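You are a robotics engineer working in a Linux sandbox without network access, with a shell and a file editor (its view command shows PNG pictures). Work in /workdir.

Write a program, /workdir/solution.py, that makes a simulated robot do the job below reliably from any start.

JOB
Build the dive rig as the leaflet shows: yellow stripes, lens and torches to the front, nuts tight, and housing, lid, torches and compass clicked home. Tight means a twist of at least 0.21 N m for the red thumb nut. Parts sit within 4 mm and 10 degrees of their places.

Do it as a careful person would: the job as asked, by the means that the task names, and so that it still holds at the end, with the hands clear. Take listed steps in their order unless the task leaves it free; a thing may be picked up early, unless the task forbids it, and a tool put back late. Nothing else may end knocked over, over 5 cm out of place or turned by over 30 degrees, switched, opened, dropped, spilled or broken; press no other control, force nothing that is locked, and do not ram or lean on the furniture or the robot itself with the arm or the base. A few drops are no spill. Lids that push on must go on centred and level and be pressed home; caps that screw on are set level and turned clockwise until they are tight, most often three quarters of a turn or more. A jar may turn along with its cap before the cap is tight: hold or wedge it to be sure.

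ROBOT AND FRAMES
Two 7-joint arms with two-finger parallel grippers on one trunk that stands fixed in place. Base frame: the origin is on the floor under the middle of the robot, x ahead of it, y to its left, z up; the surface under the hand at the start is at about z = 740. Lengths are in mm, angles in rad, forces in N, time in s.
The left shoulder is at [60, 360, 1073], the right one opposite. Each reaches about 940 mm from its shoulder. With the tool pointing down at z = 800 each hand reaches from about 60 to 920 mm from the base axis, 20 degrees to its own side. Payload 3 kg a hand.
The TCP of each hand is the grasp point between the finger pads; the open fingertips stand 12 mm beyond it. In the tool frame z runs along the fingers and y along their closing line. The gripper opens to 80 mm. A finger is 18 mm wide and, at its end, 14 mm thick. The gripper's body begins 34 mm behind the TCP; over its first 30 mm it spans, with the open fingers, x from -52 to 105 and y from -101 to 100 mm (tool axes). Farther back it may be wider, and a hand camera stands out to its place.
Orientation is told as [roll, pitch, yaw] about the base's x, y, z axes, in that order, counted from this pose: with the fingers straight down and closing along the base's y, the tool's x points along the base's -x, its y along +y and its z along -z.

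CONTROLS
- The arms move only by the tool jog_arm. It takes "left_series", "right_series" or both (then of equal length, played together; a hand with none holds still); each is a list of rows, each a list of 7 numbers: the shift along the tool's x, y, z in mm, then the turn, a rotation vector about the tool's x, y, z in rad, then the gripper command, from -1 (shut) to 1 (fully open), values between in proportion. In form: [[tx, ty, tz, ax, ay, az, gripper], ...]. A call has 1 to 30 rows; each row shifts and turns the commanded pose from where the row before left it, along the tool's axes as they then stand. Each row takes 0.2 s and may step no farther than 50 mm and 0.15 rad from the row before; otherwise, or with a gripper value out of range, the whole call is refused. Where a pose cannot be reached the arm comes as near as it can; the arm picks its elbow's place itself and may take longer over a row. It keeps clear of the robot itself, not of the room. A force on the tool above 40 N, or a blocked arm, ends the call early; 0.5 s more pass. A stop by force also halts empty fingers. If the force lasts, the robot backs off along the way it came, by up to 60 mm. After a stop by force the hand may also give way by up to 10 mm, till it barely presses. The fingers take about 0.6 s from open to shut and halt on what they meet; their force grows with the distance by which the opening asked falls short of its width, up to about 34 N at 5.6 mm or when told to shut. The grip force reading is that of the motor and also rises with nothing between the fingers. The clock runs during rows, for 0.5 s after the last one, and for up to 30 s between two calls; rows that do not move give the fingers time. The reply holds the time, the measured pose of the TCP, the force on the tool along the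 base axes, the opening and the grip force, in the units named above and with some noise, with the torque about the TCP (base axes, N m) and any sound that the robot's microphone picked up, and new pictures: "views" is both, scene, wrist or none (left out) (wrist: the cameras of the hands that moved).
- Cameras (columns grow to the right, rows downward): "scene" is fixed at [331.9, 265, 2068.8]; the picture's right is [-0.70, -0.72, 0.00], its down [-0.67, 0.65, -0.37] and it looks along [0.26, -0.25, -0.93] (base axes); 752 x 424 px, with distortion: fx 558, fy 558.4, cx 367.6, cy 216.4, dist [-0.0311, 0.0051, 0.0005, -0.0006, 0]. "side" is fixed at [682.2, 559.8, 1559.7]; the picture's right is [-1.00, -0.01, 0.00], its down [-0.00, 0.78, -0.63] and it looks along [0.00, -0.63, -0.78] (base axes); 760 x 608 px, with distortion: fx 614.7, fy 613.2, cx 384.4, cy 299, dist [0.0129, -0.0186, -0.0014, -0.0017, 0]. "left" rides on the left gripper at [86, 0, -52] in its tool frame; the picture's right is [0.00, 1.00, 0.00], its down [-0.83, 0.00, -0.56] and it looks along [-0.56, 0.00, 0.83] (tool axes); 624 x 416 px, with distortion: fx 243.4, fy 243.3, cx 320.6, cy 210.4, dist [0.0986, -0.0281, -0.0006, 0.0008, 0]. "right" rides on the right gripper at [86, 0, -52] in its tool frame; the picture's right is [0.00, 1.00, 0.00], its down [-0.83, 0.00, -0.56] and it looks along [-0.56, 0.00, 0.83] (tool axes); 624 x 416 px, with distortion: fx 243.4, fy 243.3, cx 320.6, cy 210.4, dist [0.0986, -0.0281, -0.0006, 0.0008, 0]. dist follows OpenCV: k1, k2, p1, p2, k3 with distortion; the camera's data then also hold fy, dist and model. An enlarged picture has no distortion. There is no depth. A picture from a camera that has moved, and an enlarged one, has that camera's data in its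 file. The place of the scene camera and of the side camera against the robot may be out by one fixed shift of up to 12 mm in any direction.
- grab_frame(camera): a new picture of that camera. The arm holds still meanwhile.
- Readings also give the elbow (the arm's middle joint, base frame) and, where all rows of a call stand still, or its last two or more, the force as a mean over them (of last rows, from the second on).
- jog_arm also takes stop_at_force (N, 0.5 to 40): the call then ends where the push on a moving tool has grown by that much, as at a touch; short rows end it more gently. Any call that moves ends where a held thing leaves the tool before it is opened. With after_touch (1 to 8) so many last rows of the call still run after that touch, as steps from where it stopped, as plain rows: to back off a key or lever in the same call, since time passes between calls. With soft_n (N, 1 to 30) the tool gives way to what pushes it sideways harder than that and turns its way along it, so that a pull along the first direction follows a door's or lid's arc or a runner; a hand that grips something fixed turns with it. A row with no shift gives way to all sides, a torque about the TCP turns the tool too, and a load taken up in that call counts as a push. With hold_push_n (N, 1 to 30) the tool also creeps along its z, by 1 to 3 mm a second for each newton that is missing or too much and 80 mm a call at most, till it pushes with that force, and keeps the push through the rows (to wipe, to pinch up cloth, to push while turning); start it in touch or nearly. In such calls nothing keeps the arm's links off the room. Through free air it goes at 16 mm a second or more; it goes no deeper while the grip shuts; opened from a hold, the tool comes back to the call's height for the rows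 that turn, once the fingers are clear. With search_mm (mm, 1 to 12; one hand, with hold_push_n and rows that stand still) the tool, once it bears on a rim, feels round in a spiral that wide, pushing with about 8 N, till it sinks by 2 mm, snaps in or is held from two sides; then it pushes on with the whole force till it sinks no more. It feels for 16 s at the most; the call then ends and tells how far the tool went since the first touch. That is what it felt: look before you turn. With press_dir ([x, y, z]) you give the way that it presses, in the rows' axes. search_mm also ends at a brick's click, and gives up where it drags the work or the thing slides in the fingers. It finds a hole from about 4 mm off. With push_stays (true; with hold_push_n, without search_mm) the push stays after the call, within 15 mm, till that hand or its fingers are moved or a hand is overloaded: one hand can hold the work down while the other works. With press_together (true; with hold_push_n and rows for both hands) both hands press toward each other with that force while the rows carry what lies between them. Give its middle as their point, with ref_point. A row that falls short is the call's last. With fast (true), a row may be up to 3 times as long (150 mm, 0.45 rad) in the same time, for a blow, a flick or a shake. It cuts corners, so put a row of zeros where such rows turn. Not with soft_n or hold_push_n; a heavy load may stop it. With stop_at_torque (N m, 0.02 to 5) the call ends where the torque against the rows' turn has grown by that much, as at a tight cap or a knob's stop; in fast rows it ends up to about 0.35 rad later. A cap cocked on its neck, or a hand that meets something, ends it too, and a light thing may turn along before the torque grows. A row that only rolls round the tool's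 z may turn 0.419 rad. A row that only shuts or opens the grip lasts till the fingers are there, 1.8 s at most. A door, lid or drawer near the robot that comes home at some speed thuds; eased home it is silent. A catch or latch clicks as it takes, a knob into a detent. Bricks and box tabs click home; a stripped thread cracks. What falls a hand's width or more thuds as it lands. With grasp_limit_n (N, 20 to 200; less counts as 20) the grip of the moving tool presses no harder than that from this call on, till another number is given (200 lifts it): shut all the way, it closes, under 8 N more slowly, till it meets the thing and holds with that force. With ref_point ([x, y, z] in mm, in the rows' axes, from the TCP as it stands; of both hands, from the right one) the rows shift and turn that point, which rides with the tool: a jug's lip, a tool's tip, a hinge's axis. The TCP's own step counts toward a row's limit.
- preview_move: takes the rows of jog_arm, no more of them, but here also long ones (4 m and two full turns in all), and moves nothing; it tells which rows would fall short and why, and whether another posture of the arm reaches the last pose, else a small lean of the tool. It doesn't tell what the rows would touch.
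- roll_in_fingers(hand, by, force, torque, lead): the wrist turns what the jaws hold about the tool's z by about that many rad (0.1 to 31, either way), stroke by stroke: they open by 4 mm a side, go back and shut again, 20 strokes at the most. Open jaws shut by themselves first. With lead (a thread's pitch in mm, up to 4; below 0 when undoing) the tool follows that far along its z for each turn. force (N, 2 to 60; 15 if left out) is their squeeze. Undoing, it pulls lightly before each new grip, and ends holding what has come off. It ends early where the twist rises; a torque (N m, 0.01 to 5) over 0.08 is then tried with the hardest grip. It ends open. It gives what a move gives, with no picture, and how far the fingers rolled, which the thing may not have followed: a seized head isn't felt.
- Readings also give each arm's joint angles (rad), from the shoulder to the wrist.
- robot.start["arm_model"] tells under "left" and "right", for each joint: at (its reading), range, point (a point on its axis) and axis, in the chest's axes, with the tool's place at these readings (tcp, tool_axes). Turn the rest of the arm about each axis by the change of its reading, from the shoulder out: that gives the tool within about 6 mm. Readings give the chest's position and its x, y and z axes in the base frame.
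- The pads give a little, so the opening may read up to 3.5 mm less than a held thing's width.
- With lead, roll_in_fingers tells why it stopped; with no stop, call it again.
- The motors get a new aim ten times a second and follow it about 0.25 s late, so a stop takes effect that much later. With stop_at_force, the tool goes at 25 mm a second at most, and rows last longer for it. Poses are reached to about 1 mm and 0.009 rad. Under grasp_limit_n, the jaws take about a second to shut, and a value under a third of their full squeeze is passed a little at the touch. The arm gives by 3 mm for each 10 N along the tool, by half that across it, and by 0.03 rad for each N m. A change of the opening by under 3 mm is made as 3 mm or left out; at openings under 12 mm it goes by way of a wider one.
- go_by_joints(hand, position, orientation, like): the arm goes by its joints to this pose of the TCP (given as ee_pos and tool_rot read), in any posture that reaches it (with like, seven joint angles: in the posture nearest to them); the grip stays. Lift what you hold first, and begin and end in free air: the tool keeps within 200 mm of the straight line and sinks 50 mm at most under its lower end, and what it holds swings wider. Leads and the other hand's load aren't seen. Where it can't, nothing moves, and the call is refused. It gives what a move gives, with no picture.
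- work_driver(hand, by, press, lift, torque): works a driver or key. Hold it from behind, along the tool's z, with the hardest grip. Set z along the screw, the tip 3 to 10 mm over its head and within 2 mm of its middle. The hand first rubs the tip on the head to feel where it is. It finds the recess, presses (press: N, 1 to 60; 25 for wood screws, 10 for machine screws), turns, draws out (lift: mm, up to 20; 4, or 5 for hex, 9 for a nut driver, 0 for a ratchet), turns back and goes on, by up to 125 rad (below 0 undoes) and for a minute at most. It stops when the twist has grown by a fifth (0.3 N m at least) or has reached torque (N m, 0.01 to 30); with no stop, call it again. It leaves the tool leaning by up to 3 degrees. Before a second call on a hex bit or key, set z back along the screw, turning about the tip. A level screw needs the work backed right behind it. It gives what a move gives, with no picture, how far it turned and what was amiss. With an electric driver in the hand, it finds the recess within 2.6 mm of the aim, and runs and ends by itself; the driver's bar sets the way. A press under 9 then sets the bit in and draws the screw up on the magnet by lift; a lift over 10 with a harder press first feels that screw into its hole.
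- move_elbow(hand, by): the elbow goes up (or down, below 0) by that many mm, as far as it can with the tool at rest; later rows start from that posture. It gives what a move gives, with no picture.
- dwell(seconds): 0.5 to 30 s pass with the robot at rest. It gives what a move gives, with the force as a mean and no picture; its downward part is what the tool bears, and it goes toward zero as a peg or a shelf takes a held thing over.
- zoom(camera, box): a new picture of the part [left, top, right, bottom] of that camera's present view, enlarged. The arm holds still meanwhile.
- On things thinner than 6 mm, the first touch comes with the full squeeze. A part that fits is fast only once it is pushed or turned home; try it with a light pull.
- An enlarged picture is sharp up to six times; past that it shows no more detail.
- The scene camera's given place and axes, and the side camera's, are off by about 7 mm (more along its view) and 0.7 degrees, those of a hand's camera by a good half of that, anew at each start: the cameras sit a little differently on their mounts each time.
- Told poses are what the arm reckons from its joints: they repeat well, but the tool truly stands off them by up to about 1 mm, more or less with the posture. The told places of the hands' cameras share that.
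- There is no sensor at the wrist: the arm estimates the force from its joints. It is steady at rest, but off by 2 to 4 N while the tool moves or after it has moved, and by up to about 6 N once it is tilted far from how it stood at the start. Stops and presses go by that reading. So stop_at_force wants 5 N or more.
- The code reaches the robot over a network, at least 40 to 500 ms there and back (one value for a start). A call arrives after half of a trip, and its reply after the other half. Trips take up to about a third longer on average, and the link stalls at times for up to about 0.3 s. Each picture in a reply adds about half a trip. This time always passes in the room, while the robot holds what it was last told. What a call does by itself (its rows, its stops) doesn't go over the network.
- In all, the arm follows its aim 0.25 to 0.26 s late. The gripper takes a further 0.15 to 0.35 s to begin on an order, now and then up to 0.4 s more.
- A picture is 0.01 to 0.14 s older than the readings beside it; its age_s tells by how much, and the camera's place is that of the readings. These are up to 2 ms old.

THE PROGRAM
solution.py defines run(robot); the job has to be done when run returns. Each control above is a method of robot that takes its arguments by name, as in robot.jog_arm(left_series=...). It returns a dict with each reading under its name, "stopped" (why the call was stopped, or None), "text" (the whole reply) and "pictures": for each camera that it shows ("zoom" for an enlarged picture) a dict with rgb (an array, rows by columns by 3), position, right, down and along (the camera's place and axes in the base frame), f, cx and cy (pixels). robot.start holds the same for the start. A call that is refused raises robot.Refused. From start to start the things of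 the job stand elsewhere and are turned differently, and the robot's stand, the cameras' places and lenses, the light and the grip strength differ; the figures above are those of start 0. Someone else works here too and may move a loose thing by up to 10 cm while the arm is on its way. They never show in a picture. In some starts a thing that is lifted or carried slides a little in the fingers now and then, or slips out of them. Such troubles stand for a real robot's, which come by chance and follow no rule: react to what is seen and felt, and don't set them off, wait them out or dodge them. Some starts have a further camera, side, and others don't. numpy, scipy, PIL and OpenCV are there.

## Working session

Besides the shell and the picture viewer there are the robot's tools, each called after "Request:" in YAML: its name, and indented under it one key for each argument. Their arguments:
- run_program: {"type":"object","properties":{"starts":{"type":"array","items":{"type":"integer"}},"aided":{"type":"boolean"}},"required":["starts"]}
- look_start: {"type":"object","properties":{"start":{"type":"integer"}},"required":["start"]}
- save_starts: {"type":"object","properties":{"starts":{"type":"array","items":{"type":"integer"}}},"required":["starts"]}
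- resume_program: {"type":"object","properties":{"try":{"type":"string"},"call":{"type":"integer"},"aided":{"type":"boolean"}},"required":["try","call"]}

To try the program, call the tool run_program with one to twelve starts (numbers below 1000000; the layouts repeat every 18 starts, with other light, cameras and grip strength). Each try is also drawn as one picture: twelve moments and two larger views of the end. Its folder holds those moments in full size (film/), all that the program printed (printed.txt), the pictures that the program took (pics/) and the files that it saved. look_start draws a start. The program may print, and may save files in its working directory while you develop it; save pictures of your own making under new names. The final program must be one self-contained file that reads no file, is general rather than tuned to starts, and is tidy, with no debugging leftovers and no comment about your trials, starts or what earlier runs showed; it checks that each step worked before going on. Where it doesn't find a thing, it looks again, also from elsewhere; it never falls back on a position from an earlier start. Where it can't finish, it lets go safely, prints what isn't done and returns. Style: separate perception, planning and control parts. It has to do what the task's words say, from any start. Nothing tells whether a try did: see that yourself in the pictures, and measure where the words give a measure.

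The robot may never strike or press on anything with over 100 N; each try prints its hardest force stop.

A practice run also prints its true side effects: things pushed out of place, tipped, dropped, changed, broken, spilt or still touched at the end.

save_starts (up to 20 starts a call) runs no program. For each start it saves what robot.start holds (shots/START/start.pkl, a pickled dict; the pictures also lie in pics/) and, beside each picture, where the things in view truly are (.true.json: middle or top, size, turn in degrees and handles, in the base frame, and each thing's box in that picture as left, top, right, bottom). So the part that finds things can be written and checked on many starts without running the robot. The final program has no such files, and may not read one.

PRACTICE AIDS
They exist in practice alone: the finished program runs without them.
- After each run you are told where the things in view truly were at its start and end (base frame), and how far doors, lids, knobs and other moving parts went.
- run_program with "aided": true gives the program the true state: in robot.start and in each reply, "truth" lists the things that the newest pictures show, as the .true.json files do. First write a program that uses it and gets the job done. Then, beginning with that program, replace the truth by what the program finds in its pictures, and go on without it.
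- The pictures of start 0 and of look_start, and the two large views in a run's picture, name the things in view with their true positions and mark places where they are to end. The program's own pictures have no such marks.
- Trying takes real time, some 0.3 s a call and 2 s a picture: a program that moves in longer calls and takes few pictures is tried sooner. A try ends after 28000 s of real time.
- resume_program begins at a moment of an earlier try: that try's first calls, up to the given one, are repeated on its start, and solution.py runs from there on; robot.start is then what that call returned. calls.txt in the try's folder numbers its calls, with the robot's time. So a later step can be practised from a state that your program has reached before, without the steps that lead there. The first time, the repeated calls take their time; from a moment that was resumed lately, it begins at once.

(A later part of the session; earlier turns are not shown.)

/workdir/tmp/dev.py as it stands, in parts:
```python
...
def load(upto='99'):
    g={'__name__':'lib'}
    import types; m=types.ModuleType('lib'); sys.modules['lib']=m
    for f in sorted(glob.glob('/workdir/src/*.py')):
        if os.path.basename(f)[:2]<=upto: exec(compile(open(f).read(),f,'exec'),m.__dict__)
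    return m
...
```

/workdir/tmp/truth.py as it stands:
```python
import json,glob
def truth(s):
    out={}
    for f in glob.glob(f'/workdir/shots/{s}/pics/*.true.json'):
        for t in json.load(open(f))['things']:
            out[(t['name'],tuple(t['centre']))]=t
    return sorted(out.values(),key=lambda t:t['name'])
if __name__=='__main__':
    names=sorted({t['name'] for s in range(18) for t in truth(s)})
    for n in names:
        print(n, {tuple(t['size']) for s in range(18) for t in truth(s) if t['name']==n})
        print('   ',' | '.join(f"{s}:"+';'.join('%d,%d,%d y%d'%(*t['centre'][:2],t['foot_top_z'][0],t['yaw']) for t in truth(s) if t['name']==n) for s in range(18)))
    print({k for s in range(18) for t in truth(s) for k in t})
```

```bash
cd /workdir && grep -n "Trying again" -B30 -A25 solution.py | head -120; ls; ls tmp | tail -30
```

```text
2695-            plan = self.fetch(KINDS[step.part], step.goals(self.seat(step)))
2696-            part, arm = plan.thing, plan.arm
2697-            Insertion(self, plan, step).carry_out()
2698-            if step.clicks:
2699-                self.clicked.add(step)
2700-        if step.thread:
2701-            try:
2702-                Screwing(self.scene, arm, part, self.seat(step)).carry_out()
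2703-            except Trouble:
2704-                self.scene.lose(part)
2705-                raise
2706-        arm.go(arm.line(raised(arm.tool, 45), stride=25))
2707-        self.inspect(arm, part, step)
2708-
2709-    def review(self):
2710-        """See that the parts on top, which nothing holds down, are all still home."""
2711-        for step in STEPS:
2712-            if step.carrier == "bar":
2713-                self.inspect(self.arms[1], self.done.pop(step), step)
2714-
2715-    def persist(self, action, *arguments):
2716-        """Try an action till it works, with empty hands each time."""
2717-        for tries in range(8):
2718-            try:
2719-                for arm in self.arms if tries else ():
2720-                    self.empty_hand(arm)
2721-                return action(*arguments)
2722-            except Missing:
2723-                raise
2724-            except Trouble as trouble:
2725:                print(f"Trying again: {trouble}.")
2726-                last = trouble
2727-        raise last
2728-
2729-    def mount_all(self):
2730-        for step in STEPS:
2731-            if step not in self.done:
2732-                self.persist(self.mount, step)
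2733-
2734-    def build(self):
2735-        if not self.scene.fixtures:
2736-            self.persist(self.survey)
2737-        if not self.scene.named("base", mounted=True):
2738-            self.persist(self.place_base)
2739-        for _ in range(3):
2740-            self.mount_all()
2741-            with suppress(Trouble):
2742-                return self.review()
2743-        self.mount_all()
2744-
2745-    def withdraw(self):
2746-        """Let go of everything and take the hands away."""
2747-        for arm in self.arms:
2748-            for action in [self.empty_hand] * 3 + [self.park] * 2:
2749-                with suppress(Trouble):
2750-                    action(arm)
pics
runs
shots
solution.py
src
start0
tmp
t49.py
t5.py
t50.py
t51.py
t52.py
t6.py
t60.py
t61.py
t62.py
t63.py
t64.py
t65.py
t66.py
t67.py
t68.py
t69.py
t7.py
t8.py
t9.py
tops.pkl
tr.sh
truth.py
tumble.pkl
v.py
x1.py
x_compass.py
x_drops.py
x_fuzz.py
x_once.py
x_short.py
```

```bash
cd /workdir && sed -n '235,300p' runs/041_start84/calls.txt | paste - - - | column -t; echo; sed -n '495,525p' runs/041_start84/calls.txt | paste - - - | column -t; cat tmp/tr.sh; ls src
```

```text
#!/bin/bash
# tr.sh RUN [from-pattern] [to-pattern]
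sed -n "/${2:-.}/,/${3:-ZZZ}/p" /workdir/runs/$1*/trace.txt | grep -v "confirm\|^   *[~^Fsr]" | sed 's/ @.*//; s/stopped in row.*|/STOP |/' | cut -c1-${W:-150}
00_head.py
10_geometry.py
20_shapes.py
21_parts.py
22_hand.py
23_kinds.py
30_view.py
31_fit.py
32_find.py
32z_tumble.py
33_scene.py
40_reach.py
41_grasps.py
42_steps.py
50_arm.py
60_job.pybash: column: command not found
bash: column: command not found
```

```bash
cd /workdir && python3 - <<'E'
import json,glob,os
for f in sorted(glob.glob('runs/041_start84/pics/*.json')):
    n=os.path.basename(f)
    if 'zoom' in n: 
        d=json.load(open(f))
        print(n[:3],[round(x) for x in d['position']],end=' | ')
    else:
        d=json.load(open(f)); print('\n',n,[round(x) for x in d['position']],end=' ')
E
```

```text
 000_left.json [449, 231, 1052] 
 000_right.json [468, -228, 1112] 
 000_scene.json [385, 335, 1738] 
 000_side.json [890, 821, 1391] 005 [536, 329, 1150] | 007 [536, 329, 1150] | 
 010_left.json [536, 329, 1150] 
 011_left.json [536, 329, 1150] 012 [536, 329, 1150] | 
 014_left.json [537, 109, 1150] 015 [537, 109, 1150] | 021 [537, -331, 1149] | 023 [537, -331, 1149] | 
 026_right.json [537, -331, 1149] 
 027_right.json [537, -331, 1149] 028 [537, -331, 1149] | 
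 030_right.json [536, -110, 1150] 031 [536, -110, 1150] | 
 038_left.json [717, 148, 968] 
 042_left.json [717, 148, 860] 
 049_left.json [478, 60, 866] 
 055_left.json [478, 61, 908] 
 059_left.json [734, 448, 928] 
 063_left.json [733, 449, 878] 
 071_left.json [571, 300, 881] 
 077_left.json [570, 300, 920] 
 082_left.json [754, 383, 937] 
 086_left.json [755, 383, 884] 
 092_left.json [478, -58, 962] 093 [478, -58, 962] | 
 095_left.json [478, -61, 884] 096 [478, -61, 884] | 
 106_left.json [387, -1, 916] 107 [387, -1, 916] | 
 111_left.json [825, 389, 926] 
 114_left.json [825, 388, 879] 
 120_left.json [441, 300, 878] 
 126_left.json [442, 300, 923] 
 129_left.json [482, 299, 943] 
 132_left.json [482, 299, 895] 
 138_left.json [443, 0, 1003] 139 [443, 0, 1003] | 
 141_left.json [444, 0, 929] 142 [444, 0, 929] | 
 150_left.json [391, 0, 910] 151 [392, 0, 910] | 
 155_left.json [627, 508, 980] 
 158_left.json [625, 509, 863] 
 164_left.json [478, 64, 967] 165 [478, 64, 967] | 
 167_left.json [477, 65, 902] 168 [477, 65, 902] | 
 177_left.json [392, 0, 921] 178 [392, 0, 921] | 
 182_left.json [634, 405, 935] 
 185_left.json [637, 406, 878] 
 190_left.json [455, 73, 958] 191 [455, 73, 958] | 
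 194_left.json [453, 73, 905] 195 [453, 73, 905] | 
 202_left.json [369, 0, 910] 203 [369, 0, 910] | 
 207_left.json [666, 368, 918] 
 210_left.json [666, 367, 831] 
 215_left.json [387, 93, 955] 216 [387, 93, 954] | 
 219_left.json [387, 92, 942] 220 [387, 92, 942] | 
 227_left.json [387, 92, 907] 228 [387, 92, 907] | 
 231_left.json [581, 162, 953] 
 235_left.json [581, 161, 828] 
 240_left.json [390, -92, 955] 241 [390, -92, 955] | 
 243_left.json [387, -93, 941] 244 [387, -93, 941] | 
 252_left.json [388, -92, 907] 253 [388, -92, 907] | 
 256_left.json [732, 371, 953] 
 259_left.json [733, 371, 897] 
 265_left.json [387, 94, 1022] 266 [387, 94, 1022] | 
 268_left.json [388, 93, 1008] 269 [388, 93, 1008] | 
 276_left.json [387, 92, 938] 277 [387, 92, 938] | 
 281_left.json [399, 299, 970] 
 284_left.json [400, 300, 910] 
 289_left.json [399, -92, 1037] 290 [399, -92, 1037] | 
 292_left.json [403, -92, 1026] 293 [403, -92, 1026] | 
 301_left.json [388, -92, 932] 302 [388, -92, 932] | 
 306_right.json [810, -260, 904] 
 310_right.json [810, -257, 837] 
 315_right.json [580, -87, 958] 316 [580, -87, 958] | 
 318_right.json [369, -86, 958] 319 [369, -86, 958] | 
 321_right.json [474, -86, 951] 322 [474, -86, 951] | 
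 324_right.json [475, -85, 939] 325 [475, -85, 939] | 
 333_right.json [388, 1, 987] 334 [388, 1, 987] | 
 337_right.json [588, -173, 966] 
 340_right.json [587, -175, 833] 
 345_right.json [401, 136, 965] 346 [401, 136, 965] | 
 348_right.json [399, 136, 944] 350 [399, 136, 944] | 
 357_right.json [399, 137, 932] 
 360_right.json [538, 152, 926] 
 366_right.json [437, 171, 926] 
 369_right.json [540, 148, 927] 
 376_right.json [441, 174, 926] 
 379_right.json [541, 148, 927] 
 385_right.json [441, 174, 926] 
 388_right.json [542, 148, 926] 
 394_right.json [441, 174, 925] 
 398_right.json [541, 148, 926] 
 404_right.json [441, 173, 926] 
 407_right.json [541, 149, 926] 
 413_right.json [442, 174, 927] 
 416_right.json [540, 148, 926] 
 423_right.json [441, 175, 926] 
 426_right.json [541, 148, 927] 
 432_right.json [398, 49, 926] 
 438_right.json [396, 54, 927] 
 446_right.json [386, 93, 986] 447 [386, 93, 986] | 
 451_right.json [686, -184, 964] 
 454_right.json [689, -185, 837] 
 459_right.json [398, -132, 958] 460 [398, -132, 958] | 
 462_right.json [400, -135, 946] 463 [400, -135, 946] | 
 469_right.json [402, -135, 932] 
 472_right.json [544, -40, 927] 
 479_right.json [448, -9, 925] 
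 482_right.json [549, -45, 926] 
 488_right.json [454, -7, 926] 
 491_right.json [550, -47, 927] 
 497_right.json [456, -6, 926] 
 500_right.json [550, -47, 927] 
 506_right.json [455, -6, 926] 
 510_right.json [550, -46, 926] 
 516_right.json [454, -7, 927] 
 519_right.json [550, -47, 927] 
 525_right.json [455, -6, 926] 
 528_right.json [549, -46, 926] 
 534_right.json [455, -6, 926] 
 538_right.json [549, -46, 927] 
 544_right.json [396, -128, 927] 
 550_right.json [394, -124, 926] 
 558_right.json [387, -91, 986] 559 [387, -91, 986] | 
 567_left.json [692, -185, 940] 
 570_left.json [693, -184, 839] 
 575_left.json [551, -43, 966] 576 [551, -43, 966] | 
 578_left.json [549, -42, 935] 579 [549, -42, 935] | 
 588_left.json [389, 1, 981] 589 [389, 1, 981] | 
 595_right.json [803, -168, 905] 
 598_right.json [803, -167, 858] 
 603_right.json [387, 45, 991] 604 [387, 45, 991] | 
 606_right.json [385, 48, 980] 607 [386, 48, 980] | 
 614_right.json [387, 48, 1000] 615 [387, 48, 1000] | 
 618_right.json [656, -175, 983] 
 621_right.json [654, -174, 852] 
 627_right.json [387, -46, 988] 628 [387, -46, 988] | 
 630_right.json [387, -45, 976] 631 [387, -45, 976] | 
 638_right.json [387, -44, 1000] 639 [387, -44, 1000] | 
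 642_right.json [900, -180, 989] 
 645_right.json [902, -179, 880] 
 650_right.json [555, 136, 997] 651 [555, 136, 997] | 
 653_right.json [556, 137, 970] 654 [556, 137, 970] | 
 663_right.json [389, 136, 1002] 664 [389, 135, 1001] | 
 667_right.json [725, -109, 972] 
 670_right.json [724, -111, 850] 
 675_right.json [384, -131, 957] 676 [384, -131, 957] | 
 679_right.json [379, -132, 942] 680 [379, -132, 942] | 
 688_right.json [385, -131, 1000] 689 [385, -131, 1000] | 
 692_right.json [388, 2, 992] 693 [388, 2, 992] | 
 695_right.json [387, 49, 1000] 696 [387, 49, 1000] | 
 699_right.json [386, -43, 1000] 700 [386, -43, 1000] | 
 703_right.json [388, 137, 1001] 704 [388, 137, 1001] | 
 706_right.json [385, -131, 1001] 707 [385, -131, 1001] | 
```

```bash
cd /workdir && ls tmp | head -150 | tr '\n' ' '; echo; grep -l "solution.py" tmp/*.py tmp/*.sh src/* 2>/dev/null; sed -n '555,600p' runs/041_start84/calls.txt | paste - - -
```

```text
a.png a.txt a0.txt a1.txt b.png b.txt ba.pkl base_exp.py build.py c.png cal0.pkl cal0b.pkl compass.pkl dev.py dims.py e1.py e2.py e3.py e4.py e5.py e6.py e7.py e8.py ed.py end038.png ends.png ends.py exp2.py fallen.pkl final_030.py final_037.py final_038.py final_040.py fx.pkl hooks.py lev1.pkl lev2.pkl lint.py m1.png m2.png mont.py needle.pkl new19.txt old old19.txt scene0.pkl scene1.pkl scene11.pkl scene12.pkl scene14.pkl scene16.pkl scene17.pkl scene2.pkl scene4.pkl scene8.pkl scene9.pkl src_017 src_019 src_020 src_024 src_026 src_028 src_030 src_036 src_037 src_038 src_040 t1.py t10.py t11.py t12.py t13.py t14.py t15.py t16.py t17.py t18.py t19.py t2.py t20.py t21.py t22.py t23.py t24.py t25.py t26.py t27.py t28.py t29.py t3.py t30.py t31.py t32.py t33.py t34.py t35.py t36.py t37.py t38.py t39.py t4.py t40.py t41.py t42.py t43.py t44.py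 t45.py t46.py t47.py t48.py t49.py t5.py t50.py t51.py t52.py t6.py t60.py t61.py t62.py t63.py t64.py t65.py t66.py t67.py t68.py t69.py t7.py t8.py t9.py tops.pkl tr.sh truth.py tumble.pkl v.py x1.py x_compass.py x_drops.py x_fuzz.py x_once.py x_short.py 
tmp/build.py
tmp/lint.py
555 1150.0 s grab_frame	556 1150.6 s zoom	557 1152.4 s jog_arm
558 1154.8 s jog_arm	559 1157.8 s jog_arm	560 1159.9 s jog_arm
561 1161.7 s jog_arm	562 1163.1 s jog_arm	563 1163.5 s grab_frame
564 1164.1 s zoom	565 1167.9 s jog_arm	566 1169.5 s jog_arm
567 1169.9 s grab_frame	568 1172.1 s jog_arm	569 1178.4 s jog_arm
570 1178.8 s grab_frame	571 1182.4 s jog_arm	572 1184.2 s jog_arm
573 1185.9 s jog_arm	574 1190.0 s jog_arm	575 1190.6 s grab_frame
576 1191.2 s zoom	577 1193.3 s jog_arm	578 1193.7 s grab_frame
579 1194.3 s zoom	580 1196.2 s jog_arm	581 1198.5 s jog_arm
582 1201.5 s jog_arm	583 1203.7 s jog_arm	584 1205.6 s jog_arm
585 1206.9 s jog_arm	586 1207.3 s grab_frame	587 1207.9 s zoom
588 1215.7 s jog_arm	589 1217.5 s jog_arm	590 1217.9 s grab_frame
591 1220.0 s jog_arm	592 1225.5 s jog_arm	593 1225.9 s grab_frame
594 1229.5 s jog_arm	595 1231.7 s jog_arm	596 1233.4 s jog_arm
597 1239.1 s jog_arm	598 1239.5 s grab_frame	599 1240.1 s zoom
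600 1243.2 s jog_arm		
```

```bash
cd /workdir && sed -n '1985,2260p' solution.py
```

```text
    Step("housing", "base", pose(y=4, z=12), 8, clicks=True),
    Step("camera", "housing", pose(z=4), 34, slide=16),
    Step("lid", "housing", pose(z=38), 10, clicks=True),
    Step("filter", "housing", pose(y=-23.5, z=13), 23, slide=19, most_tilt=0.9),
    *[Step("weight", "base", T @ pose(z=12), 119, slide=90) for T in both(POST)],
    *[Step("grip", "base", T @ pose(z=24), 107, slide=8) for T in both(POST)],
    Step("bar", "base", pose(z=108), 23, hides_rig=True),
    *[Step("nut", "base", T @ pose(z=116), 15, thread=7.5, most_tilt=0.05) for T in both(POST)],
    Step("compass", "bar", pose(z=3), 5, clicks=True),
    *[Step("float", "bar", T @ pose(z=8), 27) for T in both(PIN)],
    *[Step("torch", "bar", T, 8, clicks=True) for T in both(SOCKET)],
]


# ----------------------------------------------------------------------------
# Control: one arm
# ----------------------------------------------------------------------------

class Trouble(Exception):
    """Something did not go as planned."""


class Missing(Trouble):
    """A thing is nowhere to be seen."""


class Link:
    """The robot and its newest readings."""

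    def __init__(self, robot):
        self.robot, self.reading = robot, robot.start
        self.clicks = 0

    def call(self, control, **arguments):
        try:
            reply = getattr(self.robot, control)(**arguments)
        except self.robot.Refused as refusal:
            raise Trouble(f"{control} was refused: {refusal}") from None
        if "left_ee_pos" in reply:
            self.reading = reply
        self.clicks += any(line.startswith("heard") and ("snap" in line or "click" in line)
                           for line in reply["text"].splitlines())
        return reply


def eased(length, stride, ramp_rows=3):
    """Shares of a way, row by row, that start and end gently with no row over the stride."""
    for count in range(1, 1000):
        steps = np.minimum(np.minimum(np.arange(count) + 1, count - np.arange(count)), ramp_rows)
        if steps.sum() * stride / ramp_rows >= length:
            return np.cumsum(steps) / steps.sum()


class Arm:
    """An arm with its gripper and its camera."""
    SHUT = 0.0
    FINGER_BOX = [135, 235, 505, 415]

    def __init__(self, link, side):
        self.link, self.side = link, side
        start = link.reading
        chest = pose(*start["chest position"])
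        chest[:3, :3] = np.transpose(start["chest axes"])
        self.linkage = Linkage(start["arm_model"][side], chest)
        self.asked = float(WIDEST)
        self.mount, self.grey = CAMERA_MOUNT, None
        self.load = self.in_hand = self.held_width = None
        self.fell_short = False

    def read(self, name):
        return np.array(self.link.reading[f"{self.side}_{name}"])

    @property
    def tool(self):
        return tool_at(*self.read("ee_pos"), *self.read("tool_rot")[::-1])

    @property
    def width(self):
        return float(self.read("width"))

    @property
    def push(self):
        """The upward force on the tool."""
        return float(self.read("ft_force")[2])

    @property
    def holds(self):
        """Whether the fingers still have something between them."""
        return self.width > max(self.held_width - 6, 1.0)

    @property
    def is_cramped(self):
        """Whether the arm has fallen short of a pose, or its shoulder has twisted round."""
        return self.fell_short or abs(self.read("joint angles")[2]) > 1.2

    def jog(self, steps, **options):
        """Play these shifts and turns, a row each. Tells why the arm stopped, if it did."""
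        rows = [[*np.round(step, 5).tolist(), self.asked / 40 - 1] for step in steps]
        stopped = None
        while rows and not stopped:
            count = 30 if len(rows) <= 30 or len(rows) > 33 else 26
            stopped = self.link.call("jog_arm", **{f"{self.side}_series": rows[:count]}, **options)["stopped"]
            rows = rows[count:]
        self.carry_along()
        return stopped

    def follow(self, way, rest=1, **options):
        """Lead the tool through these poses."""
        moves = [inv(A) @ B for A, B in zip([self.tool] + way, way)] + [np.eye(4)] * rest
        return self.jog([np.r_[D[:3, 3], turn_between(np.eye(4), D)] for D in moves], **options)

    def roll(self, angle, stride=0.41, **options):
        """Turn the tool about its own axis; seen from above, a positive angle is clockwise."""
        turns = np.diff(np.r_[0, eased(abs(angle), stride, 2)]) * angle
        return self.jog([[0, 0, 0, 0, 0, turn] for turn in turns], **options)

    def carry_along(self):
        if self.load:
            self.load.pose = self.tool @ self.in_hand

    def line(self, goal, start=None, stride=40.0):
        start = self.tool if start is None else start
        length = max(gap_between(start, goal), stride * norm(turn_between(start, goal)) / 0.1)
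        return [blend(start, goal, share) for share in eased(length, stride)]

    def sweep(self, start, goal, stride):
        """A straight way, as a function of its share, on which the wrist turns within its range."""
        a, b = bearings(start), bearings(goal)
        b[3] = a[3] + self.linkage.turn_to(start, self.read("joint angles"), goal)
        length = max(norm(b[:3] - a[:3]), (abs(b[3] - a[3]) + norm(b[4:] - a[4:])) * stride / 0.135)
        return (lambda share: from_bearings(a + share * (b - a))), length

    def go(self, way):
        """Move through free air."""
        stopped, goal = self.follow(way), way[-1]
        if not stopped and not is_near(self.tool, goal, 4, 0.04) and gap_between(self.tool, goal) < 20:
            stopped = self.follow(self.line(goal))
        if stopped:
            raise Trouble(f"the {self.side} arm did not get through ({stopped})")
        if not is_near(self.tool, goal, 4, 0.04):
            self.fell_short = True
            self.linkage.shunned.append(goal)
            raise Trouble(f"the {self.side} arm fell short of where it was to go")

    def lift_elbow(self):
        """Bring the elbow back over the arm if it has crept to one side."""
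        off = self.linkage.elbow(self.tool) - self.read("elbow")
        if norm(off) > 70 and off[2] > 4:
            self.link.call("move_elbow", hand=self.side, by=float(off[2]))

    def unwind(self, position):
        """Go by the joints to the easy posture for this place, unless the arm is nearly in it."""
        easy = self.linkage.postures(tool_at(*position)[None])[0][0]
        if self.is_cramped or np.abs(self.read("joint angles") - easy).max() > 0.8:
            self.fell_short = False
            self.link.call("go_by_joints", hand=self.side, position=position.tolist(),
                           orientation=[0, 0, 0], like=easy.tolist())
            self.carry_along()

    def feel(self, goal, force=9.0, slow=0.0):
        """Move straight till a touch, slowly over the last bit. Tells whether it touched."""
        start, length = self.tool, gap_between(self.tool, goal)
        brisk = max(1 - slow / max(length, 0.1), 0.0)
        count = int(max(brisk * length / 8, norm(turn_between(start, goal)) / 0.03)) + 1
        shares = np.r_[np.linspace(0, brisk, count + 1)[1:] if brisk else [],
                       np.linspace(brisk, 1, int(min(slow, length) / 1.2) + 2)[1:] if slow else []]
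        return bool(self.follow([blend(start, goal, share) for share in shares], stop_at_force=force))

    def feel_round(self, force=12.0, reach=3.0):
        """From a touch on a rim, feel round in a spiral for the opening and push down into it."""
        self.follow([], rest=2, hold_push_n=force, search_mm=reach, press_dir=(-self.tool[2, :3]).round(4).tolist())

    def press(self, force, free):
        """Push down with this force over the free reading, then ease off."""
        self.feel(raised(self.tool, -0.55 * force), float(np.clip(force - self.push + free, 5, 40)), slow=20)
        for _ in range(3):
            if self.push - free > 6:
                self.follow([raised(self.tool, 0.4 * (self.push - free))], rest=2)

    def set_fingers(self, opening):
        self.asked = float(np.clip(opening, self.SHUT, WIDEST))
        for _ in range(2):
            if not self.follow([], rest=2):
                break

    def view(self, picture):
        view = View(picture, self.tool @ self.mount, self.grey)
        view.blockers = [(finger_shape(round(self.width)), self.tool)]
        return view

    def wide_view(self):
        return self.view(self.link.call("grab_frame", camera=self.side)["pictures"][self.side])

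    def zoomed_view(self, box):
        return self.view(self.link.call("zoom", camera=self.side, box=box)["pictures"]["zoom"])

    def view_of(self, points):
        """An enlarged view that takes in these points."""
        local = apply(inv(self.tool @ self.mount), points)
        uv = np.clip(local[:, :2] / np.maximum(local[:, 2:], 20) * 243 + [312, 208], 0, [624, 416])
        size = np.clip((np.ptp(uv, axis=0) / [3, 2]).max() * 1.1 + 15, 60, 208) * np.array([3, 2])
        corner = np.clip((uv.min(axis=0) + uv.max(axis=0) - size) / 2, 0, [624, 416] - size)
        return self.zoomed_view(np.r_[corner, corner + size].astype(int).tolist())

    def calibrate(self):
        """Learn how the camera sits and how it shows the table. Tells whether that worked."""
        shots = []
        for opening in (60, 20):
            self.set_fingers(opening)
            picture = self.link.call("zoom", camera=self.side, box=self.FINGER_BOX)["pictures"]["zoom"]
            shots.append((View(picture), (opening + self.width) / 2))
        self.set_fingers(WIDEST)
        self.grey = np.median(self.wide_view().rgb[20:110, 200:420], axis=(0, 1))
        mount = camera_mount(shots)
        self.mount = self.mount if mount is None else mount
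        return mount is not None


# ----------------------------------------------------------------------------
# Control: moving about and looking
# ----------------------------------------------------------------------------

class Workplace:
    """Both arms and the scene that they work in."""
    SURVEY_BOX = [125, 60, 515, 320]

    def __init__(self, robot):
        self.link = Link(robot)
        self.arms = [Arm(self.link, side) for side in ("left", "right")]
        self.scene = Scene()
        self.chance = np.random.default_rng(0)

    def other(self, arm):
        return self.arms[arm is self.arms[0]]

    def travel(self, arm, goal):
        """Get the other arm out of the way, and go to the goal or to a safe height above it."""
        other = self.other(arm)
        if other.linkage.side * other.tool[1, 3] < 380 and not self.scene.hands:
            self.park(other)
        if arm.is_cramped:
            self.park(arm)
        self.cross(arm, goal)

    def cross(self, arm, goal):
        """Rise, and cross over all that is in the way; a load goes slowly and stays low."""
        start, stride, slope = (arm.tool, 28, 0.8) if arm.load else (arm.tool, 45, 0.0)
        course, length = arm.sweep(start, goal, stride)
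        marks = np.linspace(0, 1, int(length / 10) + 2)
        heights = np.full(len(marks), TABLE + 200)
        if self.scene.fixtures:
            load = apply(arm.in_hand, arm.load.kind.shape.shell[::3]) if arm.load else np.zeros((0, 3))
            tools = np.array([course(mark) for mark in marks])
            heights = Relief(self.scene, [arm.load]).cruise(tools, arm.linkage, round(arm.width), load)
        if arm.load:
            heights[[0, -1]] = np.maximum(heights[[0, -1]], [start[2, 3], goal[2, 3]])
        heights = (heights - slope * np.maximum(length * np.abs(marks[:, None] - marks) - 25, 0)).max(axis=1)
        if not arm.load:
            heights = np.maximum(heights, np.interp(marks, [0, 1], [start[2, 3], goal[2, 3]]))
        if heights[0] > start[2, 3] + 2:
            way = arm.line(raised(start, heights[0] - start[2, 3]), stride=stride)
        else:
            way = []
        for share in eased(length, stride):
            T = course(share)
            way.append(raised(T, np.interp(share, marks, heights) - T[2, 3]))
        arm.go(way)
        arm.lift_elbow()

    def park(self, arm):
        """Bring an arm to its own side, high over the table and in its easy posture."""
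        home = tool_at(420, arm.linkage.side * 400, TABLE + 320)
        if arm.is_cramped:
            arm.follow(arm.line(raised(arm.tool, home[2, 3] - arm.tool[2, 3])))
        else:
            self.cross(arm, home)
```

```bash
cd /workdir && sed -n '495,525p' runs/041_start84/calls.txt | paste - - - ; echo; sed -n '283,300p' runs/041_start84/calls.txt | paste - - -; echo; grep -n -v "jog_arm\|zoom\|grab_frame" runs/041_start84/calls.txt; sed -n '2260,2300p' solution.py; cat tmp/build.py; cat tmp/dev.py | head -80
```

```text
495 1024.3 s grab_frame	496 1025.7 s jog_arm	497 1027.3 s jog_arm
498 1028.4 s jog_arm	499 1029.9 s jog_arm	500 1031.4 s jog_arm
501 1031.8 s grab_frame	502 1033.1 s jog_arm	503 1034.7 s jog_arm
504 1035.8 s jog_arm	505 1037.2 s jog_arm	506 1038.7 s jog_arm
507 1040.6 s jog_arm	508 1042.7 s jog_arm	509 1043.1 s grab_frame
510 1043.7 s zoom	511 1054.0 s jog_arm	512 1058.5 s jog_arm
513 1060.1 s move_elbow	514 1066.3 s jog_arm	515 1068.1 s jog_arm
516 1070.0 s jog_arm	517 1070.4 s grab_frame	518 1072.4 s jog_arm
519 1077.6 s jog_arm	520 1078.0 s grab_frame	521 1081.6 s jog_arm
522 1083.2 s jog_arm	523 1084.9 s jog_arm	524 1088.4 s jog_arm
525 1088.8 s grab_frame		

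283 652.6 s jog_arm	284 653.0 s grab_frame	285 653.6 s zoom
286 655.2 s jog_arm	287 657.7 s jog_arm	288 660.6 s jog_arm
289 662.6 s jog_arm	290 664.6 s jog_arm	291 668.7 s jog_arm
292 669.1 s grab_frame	293 669.7 s zoom	294 673.3 s jog_arm
295 675.0 s jog_arm	296 675.4 s grab_frame	297 677.6 s jog_arm
298 683.9 s jog_arm	299 684.3 s grab_frame	300 688.0 s jog_arm

513:513 1060.1 s move_elbow
541:541 1120.7 s move_elbow
638:638 1317.6 s move_elbow
648:648 1328.8 s move_elbow
            self.cross(arm, home)
        if arm.tool[2, 3] < TABLE + 260:
            raise Trouble(f"the {arm.side} arm does not get up")
        arm.unwind(home[:3, 3])

    def survey(self):
        """Calibrate the cameras and find the trays and the things."""
        wide, close = [], []
        for arm in self.arms:
            for y in (330, 110):
                self.travel(arm, tool_at(610, arm.linkage.side * y, TABLE + 340, pitch=0.22))
                if arm.mount is CAMERA_MOUNT:
                    arm.calibrate()
                wide.append(arm.wide_view())
                close.append(arm.zoomed_view(self.SURVEY_BOX))
            if arm.mount is CAMERA_MOUNT:
                raise Trouble(f"the {arm.side} camera does not show the fingers")
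        if not self.scene.find_fixtures(wide):
            raise Trouble("the trays were not found")
        for views in (close, wide):
            self.scene.find(views, KINDS.values())
        middle = pose(*np.mean(self.scene.table, axis=0), TABLE)
        self.scene.lost = [Thing(kind, middle) for kind in KINDS.values() for _ in range(self.scene.missing(kind))]

    def hover(self, arm, x, y, height):
        """Bring a hand's camera over a spot of the table, or as near to it as is easy."""
        spots = np.linspace([max(x, 370), y], [520, arm.linkage.side * 250], 30)
        tools = np.array([tool_at(*spot, TABLE + height, pitch=0.25) for spot in spots])
        self.travel(arm, tools[np.argmax(arm.linkage.strain(tools, Relief(self.scene)) < 2.2)])
        if arm.asked < WIDEST:
            arm.set_fingers(WIDEST)

    def nearer_arm(self, point):
        return self.arms[bool(point[1] < 0)]

    def examine(self, kind, suspect):
        """Look closely at a suspect from all sides. Tells whether it is a thing of this kind."""
        arm, (x, y, _), views = self.nearer_arm(suspect.middle), suspect.middle, []
        ends = suspect.view.on_plane(np.tile(suspect.pixel, (2, 1)), np.array([TABLE, suspect.top + 15]))
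        box = (np.r_[ends, [suspect.middle]][:, None] + kind.shape.radius * np.r_[np.eye(3), -np.eye(3)]).reshape(-1, 3)
        for dx, dy in ((20, 90), (120, 0), (20, -90)):
"""python tmp/build.py [stop=NAME] [resume=RUN:NAME] | final"""
import glob,sys,pickle,re
src='\n\n\n'.join(open(f).read().strip('\n') for f in sorted(glob.glob('/workdir/src/*.py')))+'\n'
o=dict(a.split('=') for a in sys.argv[1:] if '=' in a)
if 'final' in sys.argv:
    src=re.sub(r'(?m)^ *(TRACE|CHECKPOINT)\(.*\n','',src)
else:
    st=None
    if 'resume' in o:
        d,n=o['resume'].split(':'); s=pickle.load(open(f'/workdir/runs/{d}/states.pkl','rb'))[n]; st=pickle.dumps(s); print('resume at call',s['calls'])
    src+=open('/workdir/tmp/hooks.py').read()+(open('/workdir/tmp/'+o['extra']).read() if 'extra' in o else '')+f'STOP={o.get("stop")!r}\nRESUME={st!r}\n'
compile(src,'solution.py','exec'); open('/workdir/solution.py','w').write(src)
import glob,pickle,sys,json,os
def load(upto='99'):
    g={'__name__':'lib'}
    import types; m=types.ModuleType('lib'); sys.modules['lib']=m
    for f in sorted(glob.glob('/workdir/src/*.py')):
        if os.path.basename(f)[:2]<=upto: exec(compile(open(f).read(),f,'exec'),m.__dict__)
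    return m
lib=load()
lib.TRACE=lib.CHECKPOINT=lambda *a:None
from lib import *
def overlay(view,items,scale=2,others=(),crop=None,col=(0,255,0)):
    im=cv2.resize(view.rgb[:,:,::-1],None,fx=scale,fy=scale,interpolation=cv2.INTER_CUBIC).copy()
    C=inv(view.pose); alluv=[]
    for k,(sh,T) in enumerate(items):
        s=Sighting(view,sh,C@T,[(a,C@b) for j,(a,b) in enumerate(items) if j!=k]+[(a,C@b) for a,b in list(others)+view.blockers],most=3000)
        for u in (s.uv+0.5)*scale-0.5: cv2.circle(im,(int(u[0]*16),int(u[1]*16)),12,col,-1,cv2.LINE_AA,4)
    return im[::-1,::-1].copy()
def sheet(ims,out,cols=2,labels=None):
    h=max(i.shape[0] for i in ims); w=max(i.shape[1] for i in ims); rows=(len(ims)+cols-1)//cols
    M=np.zeros((rows*h,cols*w,3),np.uint8)
    for k,i in enumerate(ims):
        r,c=divmod(k,cols); M[r*h:r*h+i.shape[0],c*w:c*w+i.shape[1]]=i
        if labels: cv2.putText(M,str(labels[k]),(c*w+3,r*h+16),0,0.55,(0,255,255),1,cv2.LINE_AA)
    cv2.imwrite(out,M)
def ring_report(views,shape,T,others=(),reach=12,width=3.0,minn=25):
    """fit each ring's radius, height, and (x,y) offsets, core"""
    acc={}
    for v in views:
        C=inv(v.pose); s=Sighting(v,shape,C@T,[(a,C@b) for a,b in others],most=6000)
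        if len(s.uv)<3: continue
        s.scan(reach); tag=shape.tag[s.index]
        for key in {tuple(t) for t in tag}:
            m=(tag==key).all(1); sol=shape.solids[key[0]]; Rm=sol.at[:3,:3]
            t=shape.tangent[s.index[m]]; out=np.cross(t,Rm[:,2])
            if key[1]<0: out=unit(shape.left[s.index[m]]+shape.right[s.index[m]])
            ol=out@Rm; P=s.points[m]
            dirs=[out,np.tile(Rm[:,2],(m.sum(),1)),np.sign(ol[:,:1])*(abs(ol[:,:1])>.05)*Rm[:,0],np.sign(ol[:,1:2])*(abs(ol[:,1:2])>.05)*Rm[:,1],np.tile(Rm[:,0],(m.sum(),1)),np.tile(Rm[:,1],(m.sum(),1))]
            J=np.column_stack([((v.pixels(apply(C@T,P+.01*d))-s.uv[m])*s.across[m]).sum(1)/.01 for d in dirs])
            acc.setdefault(key,[]).append((J,s.steps[m],s.strength[m]))
    for key in sorted(acc):
        J,st,w0=(np.concatenate(c) for c in zip(*acc[key])); sol=shape.solids[key[0]]
        if len(J)<minn: continue
        rect=max(sol.core)>0
        sg=np.array([1e-3 if rect else 1,1,1 if rect else 1e-3,1 if rect else 1e-3,1,1]); x=np.zeros(6)
        for wd in [width]*6+[width*.6]*5+[1.2]*5+[.8]*6:
            off=st-(J@x)[:,None]; w=w0*np.exp(-.5*(off/wd)**2); tt=w.sum(1); o=(w*off).sum(1)/(tt+1e-9); ww=tt/(tt+.15)
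            H=J.T@(J*ww[:,None])+np.diag(3/sg**2); x=x+np.linalg.solve(H,J.T@(ww*o)-3*x/sg**2)
        pr=sol.profile[key[1]] if key[1]>=0 else (0,0)
        size='half %.2f %.2f'%(sol.core[0]+pr[0]+x[2],sol.core[1]+pr[0]+x[3]) if rect else 'r %.2f'%(pr[0]+x[0])
        print('  solid %d ring %2d %-14s -> %s z %.2f off %.2f %.2f  n=%d agree %.2f'%(*key,tuple(pr),size,pr[1]+x[1],x[4],x[5],len(J),ww.mean()/.85))
from truth import truth
def meas(r,h): return pose(*r[h+'_ee_pos'],*r[h+'_tool_rot'][::-1])@TOOL_DOWN
@lru_cache(None)
def run8():
    S,C,B=pickle.load(open('/workdir/tmp/ba.pkl','rb')); out={}
    for n,h,p,r in pickle.load(open('/workdir/runs/008_start0/log.pkl','rb')):
        if h+'_ee_pos' not in r: continue
        v=View(p,meas(r,h)@CAMERA_MOUNT@twist(C['010_start0',h][:6]),np.array({'left':[185,187,178.],'right':[135,140,138.]}[h])); v.hand=h; v.name=n; out.setdefault(n.rsplit('_',1)[0],[]).append(v)
    return out
def crop(view,items,size=310,margin=1.15,draw=True,centre=None,half=None,gamma=.7):
    sh,T=items[0]; C=inv(view.pose)
    uv=view.pixels(apply(C@T,sh.edge)); uv=uv[view.inside(uv)]
    c=(uv.min(0)+uv.max(0))/2; h=(uv.max(0)-uv.min(0)).max()/2*margin; k=size/2/h
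    M=np.array([[-k,0,size/2+k*c[0]],[0,-k,size/2+k*c[1]]]); im=cv2.warpAffine((255*(view.rgb[:,:,::-1]/255.)**gamma).astype(np.uint8),M,(size,size),flags=cv2.INTER_CUBIC)
    if draw:
      for j,(sh,T) in enumerate(items):
        s=Sighting(view,sh,C@T,[(a,C@b) for i,(a,b) in enumerate(items) if i!=j]+[(a,C@b) for a,b in view.blockers],most=3000)
        for u in s.uv@M[:,:2].T+M[:,2]: cv2.circle(im,(int(u[0]*16),int(u[1]*16)),12,(0,255,0),-1,cv2.LINE_AA,4)
    return im
def survey_views(s):
    S,C,B=pickle.load(open('/workdir/tmp/ba.pkl','rb')); d='010_start0' if s==0 else f'011_start{s}'; out={}
    L=pickle.load(open(f'/workdir/runs/{d}/log.pkl','rb')); grey={}
    for n,h,p,r in L:
        if n[:4]=='wide': grey.setdefault(h,[]).append(p['rgb'][20:110,200:420].reshape(-1,3))
    for n,h,p,r in L:
        if n[:4] in('wide','zoom'):
            v=View(p,meas(r,h)@CAMERA_MOUNT@twist(C[d,h][:6]),np.median(np.concatenate(grey[h]),axis=0)); v.hand=h; v.tool=meas(r,h); out[n,h]=v
    return out
def ortho(v,z,x0,x1,y0,y1,k=1.0):
    X,Y=np.meshgrid(np.arange(x1,x0,-1/k),np.arange(y1,y0,-1/k),indexing='ij'); uv=v.project(np.stack([X,Y,X*0+z],-1)).astype(np.float32)
```

```bash
cd /workdir && grep -l "was blocked" runs/*/printed.txt runs/*/trace.txt 2>/dev/null; grep -h "was blocked" runs/*/printed.txt | cut -c1-200 | sort | uniq -c
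```

```text
runs/028_start45/printed.txt
runs/041_start84/printed.txt
runs/019_start4/trace.txt
runs/019_start7/trace.txt
runs/022_start1/trace.txt
runs/028_start45/trace.txt
runs/039_start69/trace.txt
      1 GAVE UP the right arm did not get through (stopped in row 2 (right hand): the arm was blocked (forearm on something outside); the commanded pose is now the measured one)
      1 Trying again: the right arm did not get through (stopped in row 16 (right hand): the arm was blocked (forearm on something outside); the commanded pose is now the measured one).
      3 Trying again: the right arm did not get through (stopped in row 2 (right hand): the arm was blocked (forearm on something outside); the commanded pose is now the measured one).
      3 Trying again: the right arm did not get through (stopped in row 3 (right hand): the arm was blocked (forearm on something outside); the commanded pose is now the measured one).
      1 Trying again: the right arm did not get through (stopped in row 9 (right hand): the arm was blocked; the commanded pose is now the measured one).
```

```bash
cd /workdir && python3 - <<'E'
import json,glob,os
pics=[f for f in sorted(glob.glob('runs/041_start84/pics/*.json')) if not os.path.basename(f).startswith('000')]
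calls=[l.split() for l in open('runs/041_start84/calls.txt')]
pc=[c for c in calls if c[3] in('zoom','grab_frame')]
print(len(pics),len(pc))
prev=0
for f,c in zip(pics,pc):
    n=os.path.basename(f); d=json.load(open(f))
    if 'zoom' in n: continue
    k=int(c[0])
    if k<30 or 275<k<345 or k>495:
        seg=calls[prev:k-1]
        ts=[float(calls[prev-1][1])]+[float(s[1]) for s in seg] if prev else [0]+[float(s[1]) for s in seg]
        print(k,n[:9],[round(x) for x in d['position']],' '.join(f"{s[3][0]}{b-a:.1f}" for s,a,b in zip(seg,ts,ts[1:])))
    prev=k
E
sed -n '2560,2760p' solution.py
```

```text
204 204
8 010_left. [536, 329, 1150] j2.3 j2.3 j1.7 z0.4 j2.0 z0.4 j2.5
9 011_left. [536, 329, 1150] 
12 014_left. [537, 109, 1150] z0.6 j2.7
21 026_right [537, -331, 1149] z0.5 j3.3 j2.5 j1.5 z0.4 j2.0 z0.4 j2.2
22 027_right [537, -331, 1149] 
25 030_right [536, -110, 1150] z0.6 j2.6
278 318_right [369, -86, 958] z0.6 j3.3
281 321_right [474, -86, 951] z0.5 j2.9
284 324_right [475, -85, 939] z0.5 j1.9
292 333_right [388, 1, 987] z0.6 j1.6 j2.5 j2.9 j2.0 j2.0 j4.1
296 337_right [588, -173, 966] z0.6 j3.6 j1.7
299 340_right [587, -175, 833] j2.2 j6.3
304 345_right [401, 136, 965] j3.7 j2.2 j1.6 j4.4
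307 348_right [399, 136, 944] z0.6 j2.4
315 357_right [399, 137, 932] z0.6 j1.8 j2.4 j2.9 j1.4 j1.5 j1.3
318 360_right [538, 152, 926] j1.4 j3.3
324 366_right [437, 171, 926] j1.3 j1.5 j1.1 j3.6 j1.7
327 369_right [540, 148, 927] j1.3 j3.7
333 376_right [441, 174, 926] j1.3 j2.0 j1.1 j3.6 j1.7
336 379_right [541, 148, 927] j1.3 j3.7
342 385_right [441, 174, 926] j1.4 j1.8 j1.2 j3.7 j1.7
501 550_right [394, -124, 926] j1.4 j1.6 j1.1 j1.5 j1.5
509 558_right [387, -91, 986] j1.3 j1.6 j1.1 j1.4 j1.5 j1.9 j2.1
517 567_left. [692, -185, 940] z0.6 j10.3 j4.5 m1.6 j6.2 j1.8 j1.9
520 570_left. [693, -184, 839] j2.0 j5.2
525 575_left. [551, -43, 966] j3.6 j1.6 j1.7 j3.5
528 578_left. [549, -42, 935] z0.6 j3.0
538 588_left. [389, 1, 981] z0.6 j2.0 j2.3 j1.7 j2.9 j1.7 j1.9 j6.1 j1.9
544 595_right [803, -168, 905] z0.6 j4.3 m1.5 j5.3 j1.7
547 598_right [803, -167, 858] j2.1 j3.0
552 603_right [387, 45, 991] j3.6 j2.2 j1.7 j5.4
555 606_right [385, 48, 980] z0.6 j2.1
563 614_right [387, 48, 1000] z0.6 j1.8 j2.4 j3.0 j2.1 j1.8 j1.4
567 618_right [656, -175, 983] z0.6 j3.8 j1.6
570 621_right [654, -174, 852] j2.2 j6.3
575 627_right [387, -46, 988] j3.6 j1.8 j1.7 j4.1
578 630_right [387, -45, 976] z0.6 j2.1
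586 638_right [387, -44, 1000] z0.6 j1.9 j2.3 j3.0 j2.2 j1.9 j1.3
590 642_right [900, -180, 989] z0.6 j7.8 j1.8
593 645_right [902, -179, 880] j2.1 j5.5
598 650_right [555, 136, 997] j3.6 j2.2 j1.7 j5.7
601 653_right [556, 137, 970] z0.6 j3.1
610 663_right [389, 136, 1002] z0.6 j2.1 j2.3 j2.5 j3.9 j2.1 j1.9 j6.8
614 667_right [725, -109, 972] z0.6 j3.9 j1.9
617 670_right [724, -111, 850] j2.2 j5.9
622 675_right [384, -131, 957] j3.6 j2.1 j1.8 j4.3
626 679_right [379, -132, 942] z0.6 j1.9 j1.6
635 688_right [385, -131, 1000] z0.6 j1.9 j2.5 j1.7 j2.6 j1.7 j1.9 j2.0
639 692_right [388, 2, 992] z0.6 j2.4 m1.4
642 695_right [387, 49, 1000] z0.5 j2.1
645 699_right [386, -43, 1000] z0.6 j2.4
649 703_right [388, 137, 1001] z0.5 j2.6 m1.4
652 706_right [385, -131, 1001] z0.5 j3.1

    def descend(self):
        """Go down to a touch, or as far as the hand can follow the part."""
        if not self.arm.feel(self.above(min(self.height, self.step.entry) - 4), slow=7):
            self.arm.feel(self.above(self.drop if self.drop > 1.5 else -2), slow=6)

    def lower(self):
        """Lower the part in; a firm push takes it over a chamfer. Tells whether it went as far as it should."""
        arm, step = self.arm, self.step
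        free, clicks = arm.push, self.work.link.clicks
        self.descend()
        if not self.is_down:
            arm.press(18, free)
        if not self.is_down:
            self.descend()
        if not self.is_down:
            arm.feel_round()
        if not self.is_down:
            return False
        for force in (30, 36) if step.clicks else ():
            if self.work.link.clicks == clicks:
                arm.press(force, free)
        return not step.clicks or self.work.link.clicks > clicks

    def carry_out(self):
        """Put the part in and let go of it."""
        for _ in range(3):
            self.line_up()
            if self.lower():
                self.arm.set_fingers(self.arm.width + Planner.LET_GO)
                self.arm.load, self.part.pose = None, raised(self.seat, self.step.thread)
                return
            self.arm.feel(self.above(self.step.entry + 15))
        raise Trouble(f"the {self.step.part} does not go in")


class Screwing:
    """A nut on its way down its post. Each stroke is centred on it anew, or it would walk the rig round."""
    HOLD, LEAD = 18.5, 1.25

    def __init__(self, scene, arm, nut, seat):
        self.scene, self.arm, self.nut, self.level = scene, arm, nut, seat[2, 3]

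    def centre(self, views):
        """Take a further picture, and bring the open fingers round the nut's axis."""
        arm = self.arm
        views.append(arm.wide_view())
        self.scene.follow_nut(views, self.nut)
        goal = tool_at(*self.nut.pose[:2, 3], self.level + self.HOLD, bearings(arm.tool)[3])
        if gap_between(arm.tool, goal) > 10 and arm.feel(goal, slow=10):
            raise Trouble("the fingers do not get round the nut")
        arm.follow([goal], rest=0)

    def stroke(self, opening, push, angle, stride, torque):
        """Take a new hold on the nut and turn it. Tells whether its twist stopped the turn."""
        arm, views = self.arm, []
        arm.set_fingers(36)
        self.centre(views)
        room = arm.linkage.roll_room(arm.read("joint angles")) - 0.35
        if room < angle:
            arm.roll(room - angle)
            self.centre(views)
        arm.set_fingers(opening)
        if not 25 < arm.width < 32:
            raise Trouble("the nut is not between the fingers")
        arm.follow([raised(arm.tool, -push)], rest=0)
        stopped = arm.roll(angle, stride, stop_at_torque=torque)
        return bool(stopped)

    def tighten(self):
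        return self.stroke(self.arm.SHUT, 4, 0.8, 0.05, 0.38)

    def carry_out(self):
        """Spin the nut down with a light grip, and tighten it with the hardest till it holds twice."""
        expected = (self.nut.pose[2, 3] - self.level) / self.LEAD * 2 * pi
        for left in np.arange(expected, -30, -5):
            stopped = self.stroke(28, 1, 5, 0.41, 0.45 if left > 13 else 0.25)
            self.nut.pose[2, 3] = self.level + max(left - 5, 0) * self.LEAD / (2 * pi)
            if (stopped or left < 0) and self.tighten() and self.tighten():
                self.arm.set_fingers(40)
                return
        raise Trouble("the nut does not get tight")


class Builder(Handler):
    """Builds the rig step by step, with one arm at a time."""

    def __init__(self, robot):
        super().__init__(robot)
        self.done, self.clicked = {}, set()

    def place_base(self):
        kind, bench = KINDS["base"], self.scene.bench
        self.search_lost()
        if not any(kind.is_at(t.pose, bench, 10, 0.1) for t in self.scene.named("base")):
            plan = self.fetch(kind, Goals(bench[None], bench[None], most_tilt=0.63))
            self.set_down(plan.arm, plan.place)
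        for base in self.scene.named("base"):
            base.mounted = kind.is_at(base.pose, bench, 10, 0.1)
        if not self.scene.named("base", mounted=True):
            raise Trouble("the base does not stand where it was put")

    def seat(self, step):
        return self.scene.named(step.carrier, mounted=True)[0].pose @ step.seat

    def inspect(self, arm, part, step):
        """See, from the front, that a part is home."""
        def home(T):
            return T is not None and gap_between(T, self.seat(step)) < 3 + 2 * step.clicks and lean(T) < 0.1

        self.travel(arm, tool_at(*part.middle + 70 * UP))
        views = [arm.wide_view(), arm.view_of(apply(part.pose, part.kind.shape.edge))]
        seen = self.scene.over_seat(views, part, self.seat(step), step.entry)
        if not home(seen) and self.scene.follow_rig(views):
            seen = self.scene.over_seat(views, part, self.seat(step), step.entry)
        part.mounted = home(seen)
        if not part.mounted:
            self.scene.lose(part)
            raise Trouble(f"the {step.part} is not home")
        part.pose, self.done[step] = self.seat(step), part

    def in_seat(self, step):
        """A part that is already in its seat without having been checked there, or None."""
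        kind, goal = KINDS[step.part], raised(self.seat(step), step.thread / 2)
        return next((thing for thing in self.scene.named(step.part) if step.clicks == (step in self.clicked)
                     and kind.is_at(thing.pose, goal, 3 + step.thread / 2, 0.15)), None)

    def mount(self, step):
        self.search_lost()
        part = self.in_seat(step)
        if part:
            arm = self.nearer_arm(part.middle)
            self.travel(arm, tool_at(*part.middle + 50 * UP))
        else:
            self.clicked.discard(step)
            plan = self.fetch(KINDS[step.part], step.goals(self.seat(step)))
            part, arm = plan.thing, plan.arm
            Insertion(self, plan, step).carry_out()
            if step.clicks:
                self.clicked.add(step)
        if step.thread:
            try:
                Screwing(self.scene, arm, part, self.seat(step)).carry_out()
            except Trouble:
                self.scene.lose(part)
                raise
        arm.go(arm.line(raised(arm.tool, 45), stride=25))
        self.inspect(arm, part, step)

    def review(self):
        """See that the parts on top, which nothing holds down, are all still home."""
        for step in STEPS:
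            if step.carrier == "bar":
                self.inspect(self.arms[1], self.done.pop(step), step)

    def persist(self, action, *arguments):
        """Try an action till it works, with empty hands each time."""
        for tries in range(8):
            try:
                for arm in self.arms if tries else ():
                    self.empty_hand(arm)
                return action(*arguments)
            except Missing:
                raise
            except Trouble as trouble:
                print(f"Trying again: {trouble}.")
                last = trouble
        raise last

    def mount_all(self):
        for step in STEPS:
            if step not in self.done:
                self.persist(self.mount, step)

    def build(self):
        if not self.scene.fixtures:
            self.persist(self.survey)
        if not self.scene.named("base", mounted=True):
            self.persist(self.place_base)
        for _ in range(3):
            self.mount_all()
            with suppress(Trouble):
                return self.review()
        self.mount_all()

    def withdraw(self):
        """Let go of everything and take the hands away."""
        for arm in self.arms:
            for action in [self.empty_hand] * 3 + [self.park] * 2:
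                with suppress(Trouble):
                    action(arm)

    def not_done(self):
        names = [step.part for step in STEPS if step not in self.done]
        return names if self.scene.named("base", mounted=True) else ["base"] + names


def run(robot):
    builder = Builder(robot)
    try:
        builder.build()
```

```bash
cd /workdir && cat > solution.py <<'E'
def run(robot):
    print(robot.start["text"])
    for camera in ("scene", "side", "right"):
        robot.grab_frame(camera=camera)
E
echo ok
```

```text
ok
```

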